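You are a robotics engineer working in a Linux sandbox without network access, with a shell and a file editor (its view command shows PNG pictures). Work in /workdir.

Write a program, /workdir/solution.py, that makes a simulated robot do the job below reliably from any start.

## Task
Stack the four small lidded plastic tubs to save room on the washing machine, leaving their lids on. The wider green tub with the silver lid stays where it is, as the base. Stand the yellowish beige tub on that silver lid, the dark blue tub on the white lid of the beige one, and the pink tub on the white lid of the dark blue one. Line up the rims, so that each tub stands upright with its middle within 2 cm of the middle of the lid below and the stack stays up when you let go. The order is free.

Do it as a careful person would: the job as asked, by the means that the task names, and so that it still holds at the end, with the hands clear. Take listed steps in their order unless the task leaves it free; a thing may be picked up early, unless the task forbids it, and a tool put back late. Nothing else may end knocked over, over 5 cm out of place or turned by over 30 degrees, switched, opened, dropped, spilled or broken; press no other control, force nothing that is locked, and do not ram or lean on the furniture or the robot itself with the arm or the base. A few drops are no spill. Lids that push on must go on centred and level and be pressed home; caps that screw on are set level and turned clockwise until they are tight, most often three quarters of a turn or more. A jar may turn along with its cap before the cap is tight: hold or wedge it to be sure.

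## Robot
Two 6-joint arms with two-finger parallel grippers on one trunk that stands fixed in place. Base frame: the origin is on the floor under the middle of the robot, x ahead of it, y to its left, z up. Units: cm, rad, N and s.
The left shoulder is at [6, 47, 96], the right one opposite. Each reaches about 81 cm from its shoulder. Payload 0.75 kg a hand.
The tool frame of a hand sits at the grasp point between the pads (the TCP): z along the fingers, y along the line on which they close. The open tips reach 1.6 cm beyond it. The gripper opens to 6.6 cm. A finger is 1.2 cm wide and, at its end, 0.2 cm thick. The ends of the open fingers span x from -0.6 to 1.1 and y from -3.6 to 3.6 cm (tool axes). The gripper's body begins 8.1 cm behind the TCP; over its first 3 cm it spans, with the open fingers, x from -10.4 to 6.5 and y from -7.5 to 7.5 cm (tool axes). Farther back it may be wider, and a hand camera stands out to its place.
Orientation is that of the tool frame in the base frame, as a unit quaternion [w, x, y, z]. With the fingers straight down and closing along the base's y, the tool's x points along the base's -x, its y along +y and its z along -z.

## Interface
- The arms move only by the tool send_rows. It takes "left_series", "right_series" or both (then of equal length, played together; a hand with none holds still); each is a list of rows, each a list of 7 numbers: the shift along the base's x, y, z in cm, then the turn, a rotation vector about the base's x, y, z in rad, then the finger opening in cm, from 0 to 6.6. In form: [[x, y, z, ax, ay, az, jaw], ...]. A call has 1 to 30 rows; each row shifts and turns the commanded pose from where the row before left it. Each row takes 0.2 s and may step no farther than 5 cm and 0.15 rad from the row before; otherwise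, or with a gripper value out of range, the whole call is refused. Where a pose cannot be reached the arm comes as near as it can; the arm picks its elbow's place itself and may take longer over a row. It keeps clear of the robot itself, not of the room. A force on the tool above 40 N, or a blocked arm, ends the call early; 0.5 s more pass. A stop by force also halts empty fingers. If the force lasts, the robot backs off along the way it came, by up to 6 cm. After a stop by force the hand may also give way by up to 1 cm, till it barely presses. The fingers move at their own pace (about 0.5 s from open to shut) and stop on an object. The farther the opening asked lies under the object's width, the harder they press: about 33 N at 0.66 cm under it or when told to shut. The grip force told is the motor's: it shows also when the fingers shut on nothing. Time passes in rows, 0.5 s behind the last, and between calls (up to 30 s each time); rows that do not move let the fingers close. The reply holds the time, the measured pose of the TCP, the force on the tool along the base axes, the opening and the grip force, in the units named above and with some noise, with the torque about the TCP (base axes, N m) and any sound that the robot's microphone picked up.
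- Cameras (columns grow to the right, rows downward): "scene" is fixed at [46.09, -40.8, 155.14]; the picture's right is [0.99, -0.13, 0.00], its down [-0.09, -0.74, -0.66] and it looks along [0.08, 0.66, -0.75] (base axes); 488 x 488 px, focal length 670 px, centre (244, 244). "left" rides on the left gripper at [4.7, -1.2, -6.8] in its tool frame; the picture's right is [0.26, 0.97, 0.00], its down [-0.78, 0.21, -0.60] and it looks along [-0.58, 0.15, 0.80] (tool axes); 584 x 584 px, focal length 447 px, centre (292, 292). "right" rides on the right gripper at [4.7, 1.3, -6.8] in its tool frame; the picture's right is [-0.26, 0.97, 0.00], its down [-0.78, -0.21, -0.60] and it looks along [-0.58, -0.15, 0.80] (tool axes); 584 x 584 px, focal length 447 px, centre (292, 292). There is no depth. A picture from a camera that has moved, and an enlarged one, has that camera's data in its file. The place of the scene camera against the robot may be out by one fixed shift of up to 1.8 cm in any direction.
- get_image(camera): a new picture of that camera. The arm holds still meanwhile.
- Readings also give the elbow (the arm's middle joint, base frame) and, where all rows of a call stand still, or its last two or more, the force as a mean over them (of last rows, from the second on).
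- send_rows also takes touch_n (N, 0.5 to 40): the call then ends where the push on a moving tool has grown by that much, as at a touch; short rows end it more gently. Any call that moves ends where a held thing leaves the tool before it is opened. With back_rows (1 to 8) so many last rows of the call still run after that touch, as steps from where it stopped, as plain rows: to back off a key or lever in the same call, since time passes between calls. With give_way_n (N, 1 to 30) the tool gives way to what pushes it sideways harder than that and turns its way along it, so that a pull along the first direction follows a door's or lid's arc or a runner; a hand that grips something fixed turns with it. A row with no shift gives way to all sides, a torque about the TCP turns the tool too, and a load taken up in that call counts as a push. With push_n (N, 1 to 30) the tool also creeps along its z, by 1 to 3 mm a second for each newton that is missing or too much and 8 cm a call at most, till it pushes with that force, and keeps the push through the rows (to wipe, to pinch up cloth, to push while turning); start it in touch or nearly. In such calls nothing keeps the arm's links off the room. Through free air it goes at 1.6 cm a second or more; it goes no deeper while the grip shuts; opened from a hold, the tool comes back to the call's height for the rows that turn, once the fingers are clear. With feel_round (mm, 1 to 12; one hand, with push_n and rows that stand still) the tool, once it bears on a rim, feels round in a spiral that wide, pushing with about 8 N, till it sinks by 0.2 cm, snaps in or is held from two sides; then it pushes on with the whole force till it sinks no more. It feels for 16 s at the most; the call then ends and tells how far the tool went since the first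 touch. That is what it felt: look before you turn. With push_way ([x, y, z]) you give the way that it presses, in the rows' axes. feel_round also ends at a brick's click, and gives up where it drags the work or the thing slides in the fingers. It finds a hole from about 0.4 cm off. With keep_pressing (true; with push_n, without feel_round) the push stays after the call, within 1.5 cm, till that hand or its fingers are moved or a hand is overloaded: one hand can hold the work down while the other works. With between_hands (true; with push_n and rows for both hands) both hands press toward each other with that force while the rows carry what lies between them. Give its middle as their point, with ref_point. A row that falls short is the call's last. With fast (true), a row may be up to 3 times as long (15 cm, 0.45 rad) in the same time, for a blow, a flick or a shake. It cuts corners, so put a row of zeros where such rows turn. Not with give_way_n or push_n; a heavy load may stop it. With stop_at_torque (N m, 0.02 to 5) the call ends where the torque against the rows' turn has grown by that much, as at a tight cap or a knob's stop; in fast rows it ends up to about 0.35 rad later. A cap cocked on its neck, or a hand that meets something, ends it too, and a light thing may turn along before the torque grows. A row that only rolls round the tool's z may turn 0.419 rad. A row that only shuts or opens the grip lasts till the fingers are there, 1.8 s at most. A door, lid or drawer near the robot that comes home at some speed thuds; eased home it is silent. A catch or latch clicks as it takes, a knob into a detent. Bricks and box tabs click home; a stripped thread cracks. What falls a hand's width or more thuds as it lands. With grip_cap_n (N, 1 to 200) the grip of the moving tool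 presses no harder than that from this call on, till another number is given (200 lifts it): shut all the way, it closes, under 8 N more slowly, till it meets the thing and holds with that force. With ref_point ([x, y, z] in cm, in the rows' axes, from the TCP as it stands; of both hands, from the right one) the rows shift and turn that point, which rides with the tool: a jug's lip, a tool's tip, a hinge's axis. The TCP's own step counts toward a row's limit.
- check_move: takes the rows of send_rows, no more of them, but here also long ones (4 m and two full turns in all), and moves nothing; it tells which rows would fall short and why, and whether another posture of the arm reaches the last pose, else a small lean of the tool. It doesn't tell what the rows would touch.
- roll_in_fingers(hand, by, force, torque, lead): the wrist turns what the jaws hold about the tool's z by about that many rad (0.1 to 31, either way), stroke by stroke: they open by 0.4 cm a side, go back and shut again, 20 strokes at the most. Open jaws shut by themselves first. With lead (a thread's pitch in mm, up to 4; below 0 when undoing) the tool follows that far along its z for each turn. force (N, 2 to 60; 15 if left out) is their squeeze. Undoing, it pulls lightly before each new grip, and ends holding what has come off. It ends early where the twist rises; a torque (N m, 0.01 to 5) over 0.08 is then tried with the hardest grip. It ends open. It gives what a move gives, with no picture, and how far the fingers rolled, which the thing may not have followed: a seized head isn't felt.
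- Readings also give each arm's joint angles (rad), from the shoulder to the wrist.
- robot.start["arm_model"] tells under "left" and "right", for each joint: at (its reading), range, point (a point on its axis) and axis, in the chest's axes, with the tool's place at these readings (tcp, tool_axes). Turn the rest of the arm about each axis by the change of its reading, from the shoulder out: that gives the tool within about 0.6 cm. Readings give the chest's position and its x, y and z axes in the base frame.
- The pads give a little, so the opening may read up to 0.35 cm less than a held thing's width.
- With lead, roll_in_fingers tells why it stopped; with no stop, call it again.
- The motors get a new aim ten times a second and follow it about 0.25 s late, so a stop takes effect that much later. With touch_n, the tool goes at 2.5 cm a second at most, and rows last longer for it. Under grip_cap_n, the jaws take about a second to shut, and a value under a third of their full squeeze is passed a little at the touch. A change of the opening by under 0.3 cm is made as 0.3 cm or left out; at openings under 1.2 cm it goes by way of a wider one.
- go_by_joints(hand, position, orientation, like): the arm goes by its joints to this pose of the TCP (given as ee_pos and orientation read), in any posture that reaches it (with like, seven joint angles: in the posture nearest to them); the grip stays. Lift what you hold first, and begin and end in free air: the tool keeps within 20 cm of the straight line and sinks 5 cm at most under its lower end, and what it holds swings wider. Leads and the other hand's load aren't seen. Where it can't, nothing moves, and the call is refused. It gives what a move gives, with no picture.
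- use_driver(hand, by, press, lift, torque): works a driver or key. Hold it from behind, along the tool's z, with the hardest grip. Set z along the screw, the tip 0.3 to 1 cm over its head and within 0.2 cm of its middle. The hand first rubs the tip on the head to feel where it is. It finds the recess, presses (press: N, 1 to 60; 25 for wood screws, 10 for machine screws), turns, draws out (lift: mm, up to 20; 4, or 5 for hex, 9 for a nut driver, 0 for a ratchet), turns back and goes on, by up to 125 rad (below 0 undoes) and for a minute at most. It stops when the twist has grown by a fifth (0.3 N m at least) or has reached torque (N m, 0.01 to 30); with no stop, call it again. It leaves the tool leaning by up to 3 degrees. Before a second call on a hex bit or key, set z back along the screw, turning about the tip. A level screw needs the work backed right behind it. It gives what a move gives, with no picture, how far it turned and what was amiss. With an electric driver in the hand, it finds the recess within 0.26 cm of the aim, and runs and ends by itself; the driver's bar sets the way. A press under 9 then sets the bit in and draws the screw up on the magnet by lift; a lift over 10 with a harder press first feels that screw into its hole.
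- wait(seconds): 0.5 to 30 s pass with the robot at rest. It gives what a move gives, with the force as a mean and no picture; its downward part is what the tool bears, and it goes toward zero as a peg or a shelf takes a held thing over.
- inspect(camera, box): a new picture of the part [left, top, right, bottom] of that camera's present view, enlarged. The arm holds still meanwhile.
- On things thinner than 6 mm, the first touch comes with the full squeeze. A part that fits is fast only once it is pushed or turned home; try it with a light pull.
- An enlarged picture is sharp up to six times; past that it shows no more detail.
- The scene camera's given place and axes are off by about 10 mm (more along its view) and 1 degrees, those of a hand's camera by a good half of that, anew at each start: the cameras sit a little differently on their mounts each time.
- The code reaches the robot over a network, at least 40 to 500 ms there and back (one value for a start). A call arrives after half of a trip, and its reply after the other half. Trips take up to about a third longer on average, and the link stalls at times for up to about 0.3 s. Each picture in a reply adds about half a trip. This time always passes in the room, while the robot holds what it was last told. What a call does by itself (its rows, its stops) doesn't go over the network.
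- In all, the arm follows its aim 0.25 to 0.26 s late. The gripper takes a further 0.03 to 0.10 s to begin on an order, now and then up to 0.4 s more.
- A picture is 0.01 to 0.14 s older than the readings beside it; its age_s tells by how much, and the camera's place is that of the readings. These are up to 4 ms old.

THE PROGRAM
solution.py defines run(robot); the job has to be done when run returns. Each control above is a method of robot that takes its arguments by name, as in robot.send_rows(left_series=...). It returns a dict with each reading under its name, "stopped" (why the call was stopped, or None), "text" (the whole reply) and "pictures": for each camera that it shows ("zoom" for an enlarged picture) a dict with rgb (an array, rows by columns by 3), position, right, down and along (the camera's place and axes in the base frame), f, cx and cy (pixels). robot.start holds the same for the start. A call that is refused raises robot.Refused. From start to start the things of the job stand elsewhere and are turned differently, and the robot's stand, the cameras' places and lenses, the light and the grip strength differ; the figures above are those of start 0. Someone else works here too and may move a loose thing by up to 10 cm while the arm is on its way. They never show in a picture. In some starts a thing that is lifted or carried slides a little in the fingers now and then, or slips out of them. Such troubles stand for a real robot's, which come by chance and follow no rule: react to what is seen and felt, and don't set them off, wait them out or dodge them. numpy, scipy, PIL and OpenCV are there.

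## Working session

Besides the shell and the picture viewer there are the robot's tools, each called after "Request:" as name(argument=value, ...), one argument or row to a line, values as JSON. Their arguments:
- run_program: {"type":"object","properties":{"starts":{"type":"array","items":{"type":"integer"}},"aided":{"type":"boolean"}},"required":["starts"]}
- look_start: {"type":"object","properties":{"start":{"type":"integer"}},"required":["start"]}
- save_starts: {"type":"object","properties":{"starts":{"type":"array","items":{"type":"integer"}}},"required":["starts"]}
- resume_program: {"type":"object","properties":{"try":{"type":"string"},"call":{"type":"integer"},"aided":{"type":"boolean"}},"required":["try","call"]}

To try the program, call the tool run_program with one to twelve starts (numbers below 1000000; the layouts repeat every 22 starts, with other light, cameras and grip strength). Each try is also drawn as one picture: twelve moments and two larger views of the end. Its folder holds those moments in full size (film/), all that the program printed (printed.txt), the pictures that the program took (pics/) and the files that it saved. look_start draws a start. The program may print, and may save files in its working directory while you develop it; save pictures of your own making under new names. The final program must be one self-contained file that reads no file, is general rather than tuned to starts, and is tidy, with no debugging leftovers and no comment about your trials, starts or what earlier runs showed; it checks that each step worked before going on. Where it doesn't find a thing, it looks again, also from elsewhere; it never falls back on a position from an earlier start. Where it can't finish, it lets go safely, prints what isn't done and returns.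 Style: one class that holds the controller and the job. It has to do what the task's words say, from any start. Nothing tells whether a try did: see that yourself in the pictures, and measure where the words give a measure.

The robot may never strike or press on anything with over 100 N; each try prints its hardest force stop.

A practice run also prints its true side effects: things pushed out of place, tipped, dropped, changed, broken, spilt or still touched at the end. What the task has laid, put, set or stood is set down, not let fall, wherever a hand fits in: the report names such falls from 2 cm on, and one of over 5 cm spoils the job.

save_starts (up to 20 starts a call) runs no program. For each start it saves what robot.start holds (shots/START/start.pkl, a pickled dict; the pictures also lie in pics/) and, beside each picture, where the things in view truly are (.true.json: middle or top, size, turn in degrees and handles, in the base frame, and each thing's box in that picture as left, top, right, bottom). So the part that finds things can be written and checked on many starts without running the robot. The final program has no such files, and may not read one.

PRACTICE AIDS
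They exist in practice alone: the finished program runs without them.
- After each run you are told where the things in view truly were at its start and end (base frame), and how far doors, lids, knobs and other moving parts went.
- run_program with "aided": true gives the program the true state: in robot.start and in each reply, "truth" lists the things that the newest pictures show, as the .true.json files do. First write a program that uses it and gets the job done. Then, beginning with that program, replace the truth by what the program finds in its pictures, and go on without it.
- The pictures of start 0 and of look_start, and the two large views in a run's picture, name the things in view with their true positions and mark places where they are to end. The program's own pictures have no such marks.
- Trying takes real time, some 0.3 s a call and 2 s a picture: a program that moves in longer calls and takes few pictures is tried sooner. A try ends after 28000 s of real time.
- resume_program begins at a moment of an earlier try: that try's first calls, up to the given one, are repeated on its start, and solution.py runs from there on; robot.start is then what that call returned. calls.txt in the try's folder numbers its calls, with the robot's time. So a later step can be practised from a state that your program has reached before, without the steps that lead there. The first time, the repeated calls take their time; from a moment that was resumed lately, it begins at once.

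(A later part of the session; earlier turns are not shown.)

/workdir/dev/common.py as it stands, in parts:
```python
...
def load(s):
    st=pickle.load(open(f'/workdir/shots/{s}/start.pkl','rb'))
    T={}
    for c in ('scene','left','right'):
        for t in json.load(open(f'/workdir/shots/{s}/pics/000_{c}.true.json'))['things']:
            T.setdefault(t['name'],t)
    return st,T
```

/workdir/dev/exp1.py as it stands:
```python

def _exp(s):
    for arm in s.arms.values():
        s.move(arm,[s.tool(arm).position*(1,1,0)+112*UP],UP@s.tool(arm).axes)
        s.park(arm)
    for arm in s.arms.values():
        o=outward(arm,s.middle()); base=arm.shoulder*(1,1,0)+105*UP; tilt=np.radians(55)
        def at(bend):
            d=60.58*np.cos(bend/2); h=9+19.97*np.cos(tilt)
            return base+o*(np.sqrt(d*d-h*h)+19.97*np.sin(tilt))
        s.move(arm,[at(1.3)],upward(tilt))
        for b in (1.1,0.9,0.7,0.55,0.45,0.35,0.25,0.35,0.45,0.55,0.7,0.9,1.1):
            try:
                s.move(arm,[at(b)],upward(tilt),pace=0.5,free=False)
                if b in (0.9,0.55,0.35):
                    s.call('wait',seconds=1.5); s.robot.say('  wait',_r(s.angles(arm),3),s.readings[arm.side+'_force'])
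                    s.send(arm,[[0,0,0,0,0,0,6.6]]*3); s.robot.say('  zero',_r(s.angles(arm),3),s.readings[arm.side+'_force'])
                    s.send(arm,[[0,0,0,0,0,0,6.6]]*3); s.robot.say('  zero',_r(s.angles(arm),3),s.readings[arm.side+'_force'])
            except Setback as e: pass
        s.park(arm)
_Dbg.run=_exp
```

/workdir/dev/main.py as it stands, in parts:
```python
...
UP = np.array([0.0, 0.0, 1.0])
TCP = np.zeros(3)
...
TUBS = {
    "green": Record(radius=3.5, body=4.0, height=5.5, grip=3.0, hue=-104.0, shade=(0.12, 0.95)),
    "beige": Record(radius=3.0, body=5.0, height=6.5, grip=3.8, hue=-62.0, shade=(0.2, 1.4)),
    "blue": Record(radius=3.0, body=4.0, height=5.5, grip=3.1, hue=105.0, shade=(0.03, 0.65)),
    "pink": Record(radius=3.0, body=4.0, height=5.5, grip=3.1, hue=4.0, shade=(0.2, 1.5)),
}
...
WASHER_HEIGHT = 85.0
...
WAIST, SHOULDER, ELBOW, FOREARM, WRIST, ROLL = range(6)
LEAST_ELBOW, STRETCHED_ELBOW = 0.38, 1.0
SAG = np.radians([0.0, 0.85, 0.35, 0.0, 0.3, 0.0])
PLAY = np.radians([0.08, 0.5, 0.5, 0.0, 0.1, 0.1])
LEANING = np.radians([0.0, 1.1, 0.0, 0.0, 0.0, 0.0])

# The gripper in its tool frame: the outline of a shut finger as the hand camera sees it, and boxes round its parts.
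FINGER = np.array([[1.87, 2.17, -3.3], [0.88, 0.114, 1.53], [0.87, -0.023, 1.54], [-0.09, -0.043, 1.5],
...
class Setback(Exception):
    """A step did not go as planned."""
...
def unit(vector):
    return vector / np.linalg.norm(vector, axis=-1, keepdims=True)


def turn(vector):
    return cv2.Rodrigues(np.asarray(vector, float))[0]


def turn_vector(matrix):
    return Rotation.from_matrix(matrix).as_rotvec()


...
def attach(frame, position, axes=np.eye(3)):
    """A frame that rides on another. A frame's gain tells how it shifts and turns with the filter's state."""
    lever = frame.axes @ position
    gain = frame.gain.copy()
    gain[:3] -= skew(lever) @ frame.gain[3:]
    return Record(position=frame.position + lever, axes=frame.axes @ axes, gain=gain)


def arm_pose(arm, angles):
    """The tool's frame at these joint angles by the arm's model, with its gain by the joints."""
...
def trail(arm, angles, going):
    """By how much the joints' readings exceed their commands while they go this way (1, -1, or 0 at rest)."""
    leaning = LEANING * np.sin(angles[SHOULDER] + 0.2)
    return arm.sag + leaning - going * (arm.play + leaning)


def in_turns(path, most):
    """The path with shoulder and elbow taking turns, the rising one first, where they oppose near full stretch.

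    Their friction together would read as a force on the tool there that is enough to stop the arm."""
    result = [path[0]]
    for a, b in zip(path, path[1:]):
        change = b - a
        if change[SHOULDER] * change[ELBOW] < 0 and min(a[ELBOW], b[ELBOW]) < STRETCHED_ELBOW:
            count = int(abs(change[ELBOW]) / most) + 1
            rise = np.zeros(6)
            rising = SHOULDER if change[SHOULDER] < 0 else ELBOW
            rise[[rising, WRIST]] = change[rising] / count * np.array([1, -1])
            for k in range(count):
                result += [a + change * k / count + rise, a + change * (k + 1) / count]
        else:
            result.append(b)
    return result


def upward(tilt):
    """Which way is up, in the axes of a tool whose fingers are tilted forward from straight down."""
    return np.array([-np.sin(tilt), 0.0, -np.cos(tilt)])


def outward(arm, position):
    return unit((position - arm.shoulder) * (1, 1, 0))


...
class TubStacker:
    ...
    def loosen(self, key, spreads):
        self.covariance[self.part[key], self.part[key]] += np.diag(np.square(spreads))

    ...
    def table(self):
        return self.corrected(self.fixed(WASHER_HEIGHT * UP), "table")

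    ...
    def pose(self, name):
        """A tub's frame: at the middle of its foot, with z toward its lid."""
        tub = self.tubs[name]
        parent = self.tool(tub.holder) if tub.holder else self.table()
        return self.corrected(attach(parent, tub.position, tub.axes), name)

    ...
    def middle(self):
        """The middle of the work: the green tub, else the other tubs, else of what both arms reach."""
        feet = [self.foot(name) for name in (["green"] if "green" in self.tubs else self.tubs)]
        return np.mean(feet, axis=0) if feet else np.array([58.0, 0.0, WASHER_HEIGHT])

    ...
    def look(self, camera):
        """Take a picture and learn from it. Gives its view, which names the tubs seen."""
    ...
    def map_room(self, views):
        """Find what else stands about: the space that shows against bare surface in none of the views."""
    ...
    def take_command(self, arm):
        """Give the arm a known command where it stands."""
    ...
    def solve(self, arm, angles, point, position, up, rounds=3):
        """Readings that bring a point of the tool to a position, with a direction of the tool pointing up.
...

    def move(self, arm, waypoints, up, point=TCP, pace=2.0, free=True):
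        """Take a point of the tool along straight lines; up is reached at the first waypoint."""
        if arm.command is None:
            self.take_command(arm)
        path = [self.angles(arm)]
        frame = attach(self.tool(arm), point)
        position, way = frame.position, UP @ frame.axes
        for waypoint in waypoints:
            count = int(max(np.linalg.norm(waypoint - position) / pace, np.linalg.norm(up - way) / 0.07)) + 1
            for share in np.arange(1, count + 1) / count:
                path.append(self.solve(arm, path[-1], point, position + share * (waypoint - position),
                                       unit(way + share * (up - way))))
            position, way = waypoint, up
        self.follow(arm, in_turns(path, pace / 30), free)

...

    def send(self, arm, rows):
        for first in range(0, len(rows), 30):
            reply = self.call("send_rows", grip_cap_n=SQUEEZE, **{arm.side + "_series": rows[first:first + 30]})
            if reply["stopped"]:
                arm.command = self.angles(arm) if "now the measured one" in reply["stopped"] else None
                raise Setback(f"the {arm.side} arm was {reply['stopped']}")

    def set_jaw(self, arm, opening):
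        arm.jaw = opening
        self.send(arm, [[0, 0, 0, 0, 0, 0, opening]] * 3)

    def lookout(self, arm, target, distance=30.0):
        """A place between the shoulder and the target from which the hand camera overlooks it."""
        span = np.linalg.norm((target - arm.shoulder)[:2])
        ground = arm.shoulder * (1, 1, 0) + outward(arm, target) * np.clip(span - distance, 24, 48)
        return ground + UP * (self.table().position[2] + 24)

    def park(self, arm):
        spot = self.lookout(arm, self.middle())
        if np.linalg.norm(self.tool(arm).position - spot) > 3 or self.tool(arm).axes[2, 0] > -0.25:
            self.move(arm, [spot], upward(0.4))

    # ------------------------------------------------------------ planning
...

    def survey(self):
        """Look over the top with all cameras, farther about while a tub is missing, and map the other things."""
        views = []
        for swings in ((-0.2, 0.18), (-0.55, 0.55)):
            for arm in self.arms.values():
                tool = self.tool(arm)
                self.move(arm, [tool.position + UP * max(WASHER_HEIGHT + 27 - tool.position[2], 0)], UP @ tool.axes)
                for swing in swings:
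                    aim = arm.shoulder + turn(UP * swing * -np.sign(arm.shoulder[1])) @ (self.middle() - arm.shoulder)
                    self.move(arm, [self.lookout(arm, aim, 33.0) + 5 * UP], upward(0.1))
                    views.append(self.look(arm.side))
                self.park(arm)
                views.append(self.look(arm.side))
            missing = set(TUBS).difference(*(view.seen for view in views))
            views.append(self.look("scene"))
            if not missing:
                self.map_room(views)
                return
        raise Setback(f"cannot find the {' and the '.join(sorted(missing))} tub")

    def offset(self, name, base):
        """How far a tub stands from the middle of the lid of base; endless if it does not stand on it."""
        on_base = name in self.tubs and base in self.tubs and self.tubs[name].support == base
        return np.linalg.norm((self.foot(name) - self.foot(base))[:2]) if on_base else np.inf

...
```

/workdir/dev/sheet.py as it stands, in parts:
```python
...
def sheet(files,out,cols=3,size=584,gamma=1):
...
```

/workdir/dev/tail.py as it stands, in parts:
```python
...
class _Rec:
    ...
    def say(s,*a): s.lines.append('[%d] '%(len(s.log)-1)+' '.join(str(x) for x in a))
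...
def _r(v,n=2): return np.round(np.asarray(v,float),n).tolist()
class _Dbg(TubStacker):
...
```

View /workdir/dev/a0.png

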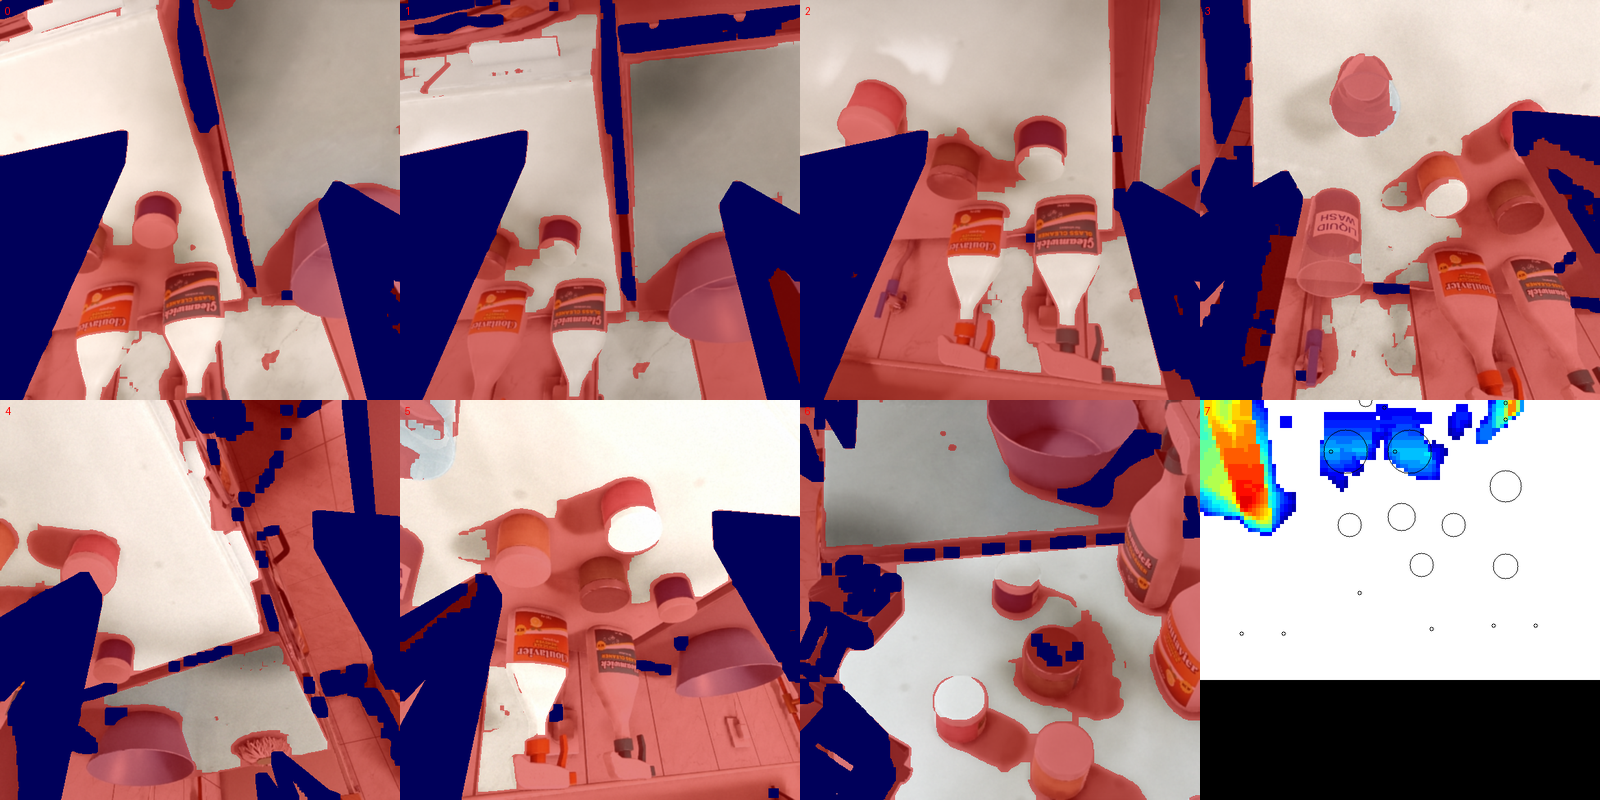

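```bash
cd /workdir/dev; cat common.py sheet.py; python - <<'E'
from common import *
import json,glob
s=load(0)
print(type(s), list(s.keys()) if isinstance(s,dict) else [type(x) for x in s])
for f in glob.glob('/workdir/shots/0/pics/*.true.json'):
    print(f); 
    for t in json.load(open(f)): print('  ',str(t)[:220])
E
```

```text
import pickle, json, numpy as np, glob
def load(s):
    st=pickle.load(open(f'/workdir/shots/{s}/start.pkl','rb'))
    T={}
    for c in ('scene','left','right'):
        for t in json.load(open(f'/workdir/shots/{s}/pics/000_{c}.true.json'))['things']:
            T.setdefault(t['name'],t)
    return st,T
import sys
from PIL import Image, ImageDraw
import numpy as np
def sheet(files,out,cols=3,size=584,gamma=1):
    rows=(len(files)+cols-1)//cols
    im=Image.new('RGB',(size*cols,size*rows))
    for i,f in enumerate(files):
        p=Image.open(f).convert('RGB') if isinstance(f,str) else Image.fromarray(f)
        if gamma!=1: p=Image.fromarray((255*(np.array(p)/255.)**gamma).astype('uint8'))
        p=p.resize((size,size),Image.LANCZOS)
        ImageDraw.Draw(p).text((5,5),f.split('/')[-1] if isinstance(f,str) else str(i),fill=(255,0,0))
        im.paste(p,(size*(i%cols),size*(i//cols)))
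    im.save(out)
if __name__=='__main__':
    sheet(sys.argv[4:],sys.argv[1],int(sys.argv[2]),int(sys.argv[3]))
<class 'tuple'> [<class 'dict'>, <class 'dict'>]
/workdir/shots/0/pics/000_scene.true.json
   time_s
   things
/workdir/shots/0/pics/000_right.true.json
   time_s
   things
/workdir/shots/0/pics/000_left.true.json
   time_s
   things
```

```bash
cd /workdir/dev; python - <<'E'
from common import *
from sheet import sheet
import pickle
st,T=load(0)
for n,t in T.items(): print(n,t.get('centre'),t.get('size'))
ims=[]
for r in ('007_start0','007_start6','007_start10','007_start14'):
    L=pickle.load(open(f'../runs/{r}/log.pkl','rb'))
    ims.append(L[0][2]['pictures']['scene']['rgb'])
    ps=[rep['pictures']['right']['rgb'] for n,k,rep in L[1:] if n=='get_image' and k['camera']=='right'][:3]
    ims+=ps
sheet([np.asarray(i,np.uint8) for i in ims],'a.png',4,440)
E
```

```text
body butter jar [62.3, -10.0, 87.5] [6.0, 6.0, 5.0]
clay mask lid [64.3, 3.0, 89.8] [7.1, 7.1, 1.4]
night cream jar [62.3, 16.0, 87.0] [6.0, 6.0, 4.0]
body butter lid [62.3, -10.0, 90.8] [6.1, 6.1, 1.4]
sugar scrub jar [52.3, -2.0, 87.0] [6.0, 6.0, 4.0]
night cream lid [62.3, 16.0, 89.8] [6.1, 6.1, 1.4]
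dosing cup [51.9, -23.0, 88.5] [6.6, 6.3, 7.0]
sugar scrub lid [52.3, -2.0, 89.8] [6.1, 6.1, 1.4]
washing machine program dial [36.2, -4.5, 77.6] None
washing machine power button [37.0, -20.0, 76.0] None
washing machine start button [37.0, -30.5, 76.0] None
washing machine soap drawer [45.3, 13.6, 77.0] None
tumble dryer start button [35.0, 32.5, 76.0] None
tumble dryer power button [35.0, 43.0, 76.0] None
clay mask jar [64.3, 3.0, 87.0] [7.0, 7.0, 4.0]
jug of liquid wash [71.9, -23.0, 91.5] [8.0, 7.6, 13.0]
```

View /workdir/dev/a.png

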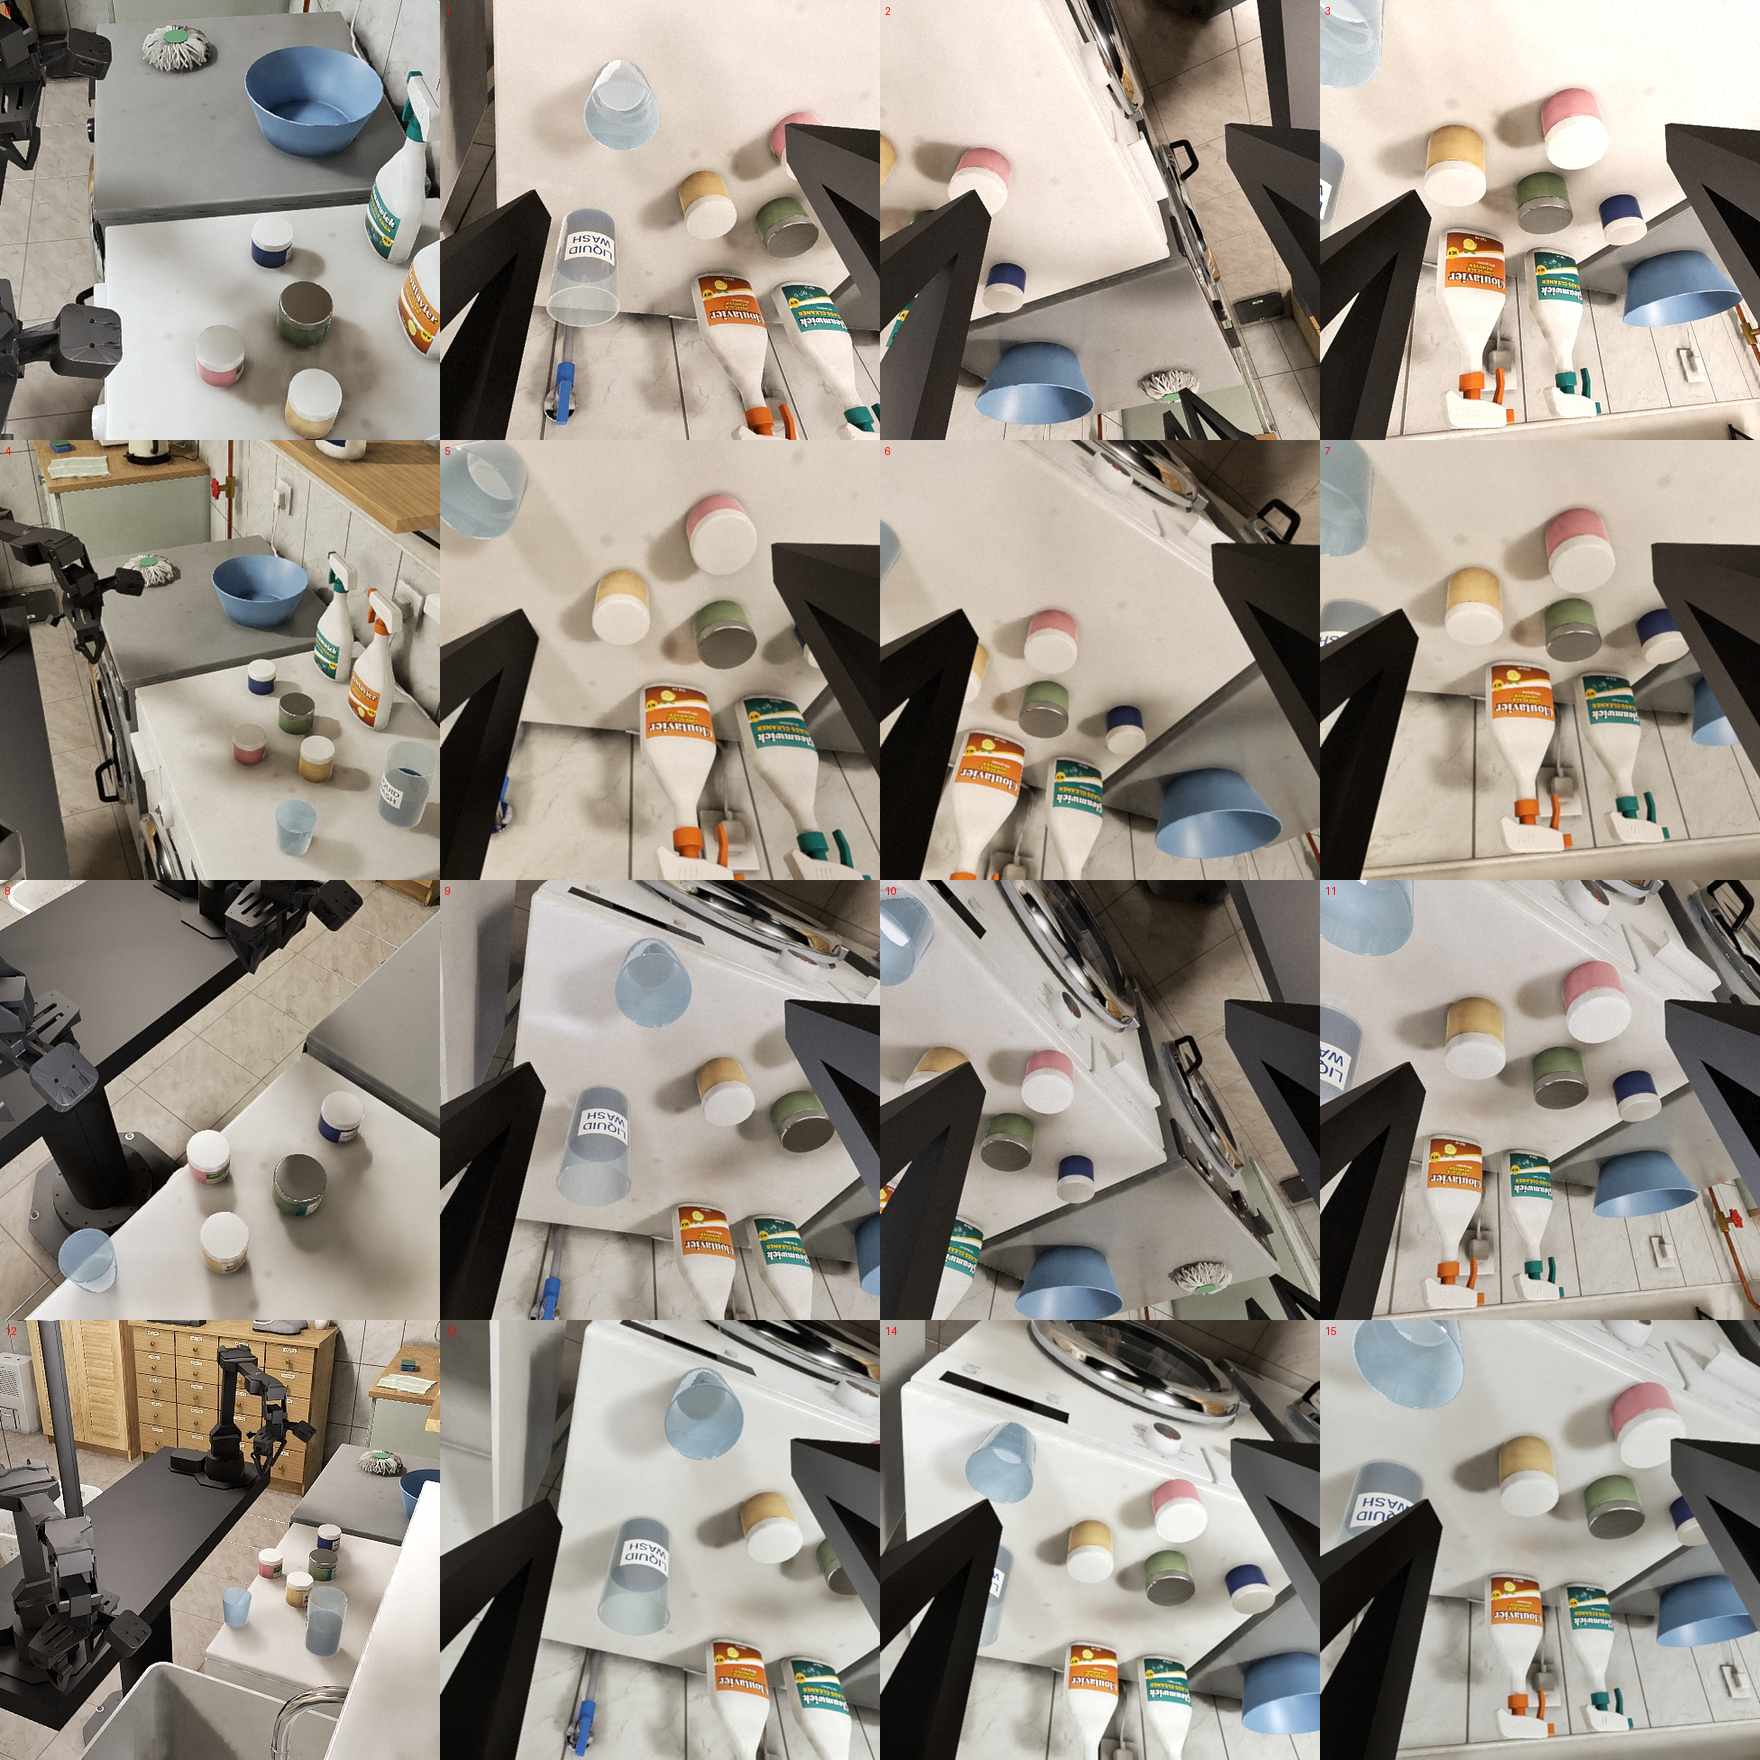

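```bash
cd /workdir/dev; cp main.py main_v1.py; python - <<'E'
import re
s=open('main.py').read()
def rep(a,b):
    global s
    assert s.count(a)==1,(s.count(a),a)
    s=s.replace(a,b)
def between(a,b,new):
    global s
    i=s.index(a); j=s.index(b,i)
    s=s[:i]+new+s[j:]
rep('''LEAST_ELBOW, STRETCHED_ELBOW = 0.38, 1.0
''','''LEAST_ELBOW, STRETCHED_ELBOW = 0.44, 0.95
LEVERS = np.array([60.0, 50.0, 30.0, 0.0, 20.0, 12.0])
''')
rep('''LEANING = np.radians([0.0, 1.1, 0.0, 0.0, 0.0, 0.0])
''','''LEANING = np.radians([0.0, 1.1, 0.0, 0.0, 0.0, 0.0])
LADEN = np.radians([0.0, 0.5, 0.1, 0.0, 0.1, 0.0])
''')
rep('''    return arm.sag + leaning - going * (arm.play + leaning)
''','''    return arm.sag + LADEN * bool(arm.held) + leaning - going * (arm.play + leaning)
''')
between('def in_turns(','def upward(','''def sinking(shoulder, elbow):
    """The change of the joints' angles that turns shoulder and elbow down by so much and keeps the tool's tilt."""
    return np.array([0.0, shoulder, elbow, 0.0, -shoulder - elbow, 0.0])


def in_arches(path):
    """The path after its start, made of low arches where the arm is near full stretch.

    If shoulder and elbow turned against each other there, their friction would read as a force on the tool that
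    stops the arm. In an arch both rise and then both sink, with the elbow in the lead each time."""
    result, lead = [path[0]], sinking(0.004, 0.06)
    for count, angles in enumerate(path[1:], 2):
        last = result[-1]
        if min(last[ELBOW], angles[ELBOW]) > STRETCHED_ELBOW:
            result.append(angles)
        elif count == len(path) or np.abs(angles - last)[:FOREARM].max() > 0.16:
            top = (last + angles) / 2 - sinking(*np.abs(angles - last)[[SHOULDER, ELBOW]] / 2)
            result += [last - lead, top - lead, top, angles]
    return result[1:]


''')
between('    def move(self','    def send(self','''    def move(self, arm, waypoints, up, point=TCP, pace=2.0):
        """Take a point of the tool along straight lines; up is reached at the first waypoint."""
        if arm.command is None:
            self.take_command(arm)
        path = [self.angles(arm)]
        frame = attach(self.tool(arm), point)
        position, way = frame.position, UP @ frame.axes
        for waypoint in waypoints:
            line = path[-1:]
            count = int(max(np.linalg.norm(waypoint - position) / 1.5, np.linalg.norm(up - way) / 0.07)) + 1
            for share in np.arange(1, count + 1) / count:
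                line.append(self.solve(arm, line[-1], point, position + share * (waypoint - position),
                                       unit(way + share * (up - way))))
            path += in_arches(line)
            position, way = waypoint, up
        self.follow(arm, path[1:], pace)

    def follow(self, arm, path, pace=2.0, free=True):
        """Run the joints through these readings, with the command ahead of each by what its friction takes."""
        if arm.command is None:
            self.take_command(arm)
        start = self.angles(arm)
        commands, aim, going = [arm.command], start, arm.going
        for angles in path:
            change = np.where(np.abs(angles - aim) > 0.0007, angles - aim, 0)
            went, going = going, np.where(change, np.sign(change), going)
            if (going != went)[[SHOULDER, ELBOW]].any() and aim[ELBOW] > STRETCHED_ELBOW:
                commands.append(aim - trail(arm, aim, going))
            aim = aim + change
            count = int(np.abs(change * LEVERS).max() / pace) + 1
            commands += list(np.linspace(commands[-1], aim - trail(arm, aim, going), count + 1)[1:])
        commands = np.array(commands)
        commands[1:, FOREARM] = 0
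        poses = [arm_pose(arm, command) for command in commands]
        rows = []
        for a, b in zip(poses, poses[1:] + poses[-1:]):
            step = np.concatenate([b.position - a.position, turn_vector(b.axes @ a.axes.T)])
            count = int(max(np.linalg.norm(step[:3]) / 4.8, np.linalg.norm(step[3:]) / 0.14)) + 1
            rows += [[*(step / count).tolist(), arm.jaw]] * count
        self.loosen(arm.side + " joints", 0.0005 + 0.004 * np.minimum(np.abs(aim - start), 0.5))
        self.send(arm, rows)
        arm.command, went, arm.going = commands[-1], arm.going, going
        if free:
            if np.linalg.norm(self.tool(arm).position - self.tool(arm, aim).position) > 1.8:
                raise Setback(f"the {arm.side} arm is held up on its way")
            surprise = (self.angles(arm) - aim) * (aim != start) * (PLAY > 0)
            telling = (going != went) * (min(start[ELBOW], aim[ELBOW]) > STRETCHED_ELBOW)
            play = np.clip(arm.play - 0.25 * going * surprise * telling, 0.4 * PLAY, 2 * PLAY)
            arm.sag, arm.play = arm.sag + surprise + going * (play - arm.play), play

''')
between('    def lookout(self','    def park(self','''    def lookout(self, arm, distance=30.0, swing=0.0):
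        """A place high up between the shoulder and the tubs, swung by so much toward the other arm."""
        span = np.linalg.norm((self.middle() - arm.shoulder)[:2])
        way = turn(UP * swing * -np.sign(arm.shoulder[1])) @ outward(arm, self.middle())
        ground = arm.shoulder * (1, 1, 0) + way * np.clip(span - distance, 26, 76 - distance)
        return ground + UP * (self.table().position[2] + 24)

    def peer(self, arm, swing):
        """Look from a lookout, with the fingers straight down, at where this arm passes on its way to the tubs."""
        spot, target = self.lookout(arm, 35.0, swing) + 2 * UP, self.lookout(arm, 18.0, -0.1)
        angles = self.solve(arm, self.angles(arm), TCP, spot, upward(0.0), 12)
        ahead, wanted = -self.tool(arm, angles).axes[:, 0], target - spot
        angles[ROLL] -= np.arctan2(np.cross(ahead, wanted)[2], ahead[:2] @ wanted[:2])
        self.follow(arm, [angles], 3.0)
        return self.look(arm.side)

''')
rep('''        spot = self.lookout(arm, self.middle())
        if np.linalg.norm(self.tool(arm).position - spot) > 3 or self.tool(arm).axes[2, 0] > -0.25:
            self.move(arm, [spot], upward(0.4))
''','''        spot = self.lookout(arm)
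        if np.linalg.norm(self.tool(arm).position - spot) > 3:
            self.move(arm, [spot], upward(0.4), pace=2.5)
''')
between('    def survey(self','    def offset(self','''    def survey(self):
        """Look over the top with all cameras, farther about while a tub is missing, and map the other things."""
        views = []
        for swings in ((-0.15, -0.5, 0.25), (-0.8, 0.55)):
            for arm in self.arms.values():
                tool = self.tool(arm)
                self.move(arm, [tool.position + UP * max(WASHER_HEIGHT + 25 - tool.position[2], 0)], UP @ tool.axes)
                views += [self.peer(arm, swing) for swing in swings]
                self.park(arm)
                views.append(self.look(arm.side))
            missing = set(TUBS).difference(*(view.seen for view in views))
            views.append(self.look("scene"))
            if not missing:
                self.map_room(views)
                return
        raise Setback(f"cannot find the {' and the '.join(sorted(missing))} tub")

''')
open('main.py','w').write(s)
t=open('tail.py').read()
t=t.replace('''    def set_jaw(s''','''    def follow(s,arm,path,*a,**k):
        import inspect as _i
        try: super().follow(arm,path,*a,**k)
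        finally:
            if _i.stack()[1].function!='move':
                f=s.tool(arm); d=f.position-s.tool(arm,path[-1]).position; o=outward(arm,f.position)
                s.robot.say('joint',arm.side,'t',s.readings['t'],_r(f.position,1),'err',_r([d@o,d@np.cross(UP,o),d[2]]),'q',_r(s.angles(arm)),'F',s.readings[arm.side+'_force'],'w',s.readings[arm.side+'_width'])
    def set_jaw(s''')
open('tail.py','w').write(t)
open('exp1.py','w').write('''
def _exp(s):
    s.survey()
    for arm in list(s.arms.values())[:2]:
        o=outward(arm,s.middle()); base=arm.shoulder*(1,1,0)+106*UP; tilt=np.radians(58)
        def at(e):
            d=60.58*np.cos((e-0.197)/2); h=10+19.97*np.cos(tilt)
            return base+o*(np.sqrt(d*d-h*h)+19.97*np.sin(tilt))
        for e in (0.75,0.55):
            try:
                s.move(arm,[at(1.3)],upward(tilt))
                s.move(arm,[at(e)],upward(tilt))
                s.move(arm,[at(e)-1.0*UP+0.2*o],upward(tilt),pace=1.0)
                s.move(arm,[at(e)-1.0*UP-0.2*o],upward(tilt),pace=1.0)
                s.follow(arm,[s.angles(arm)+sinking(0.018,0.018)],0.3,False)
                s.follow(arm,[s.angles(arm)+sinking(0.004,0.004)],0.3,False)
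                q=s.angles(arm)
                s.follow(arm,in_arches([q,q-sinking(0.13,0.02)+0.2*np.eye(6)[WRIST]]),1.2)
                s.park(arm)
            except Setback as x: s.robot.say('SETBACK',x)
        s.park(arm)
_Dbg.run=_exp
''')
E
cat main.py tail.py exp1.py > ../solution.py; python -c "import ast;ast.parse(open('/workdir/solution.py').read())"
```

```text
(no output)
```

```bash
cd /workdir/dev; python - <<'E'
s=open('main.py').read()
a='''        ahead, wanted = -self.tool(arm, angles).axes[:, 0], target - spot
        angles[ROLL] -= np.arctan2(np.cross(ahead, wanted)[2], ahead[:2] @ wanted[:2])
'''
b='''        pose, wanted = arm_pose(arm, angles), target - spot
        ahead = -pose.axes[:, 0]
        angles[ROLL] += np.arctan2(np.cross(ahead, wanted)[2], ahead[:2] @ wanted[:2]) * pose.gain[5, ROLL]
'''
assert a in s
open('main.py','w').write(s.replace(a,b))
E
cat main.py tail.py exp1.py > ../solution.py; python - <<'E'
import sys; sys.path.insert(0,'/workdir/dev')
from common import *
from main import *
st,T=load(0); j=TubStacker(Record(start=st))
for a in j.arms.values(): print(np.round(a.limits,2))
E
```

```text
[[-3.05 -1.82  0.03 -3.05 -1.83 -3.05]
 [ 3.05  1.22  3.11  3.05  2.2   3.05]]
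[[-3.05 -1.82  0.03 -3.05 -1.83 -3.05]
 [ 3.05  1.22  3.11  3.05  2.2   3.05]]
```

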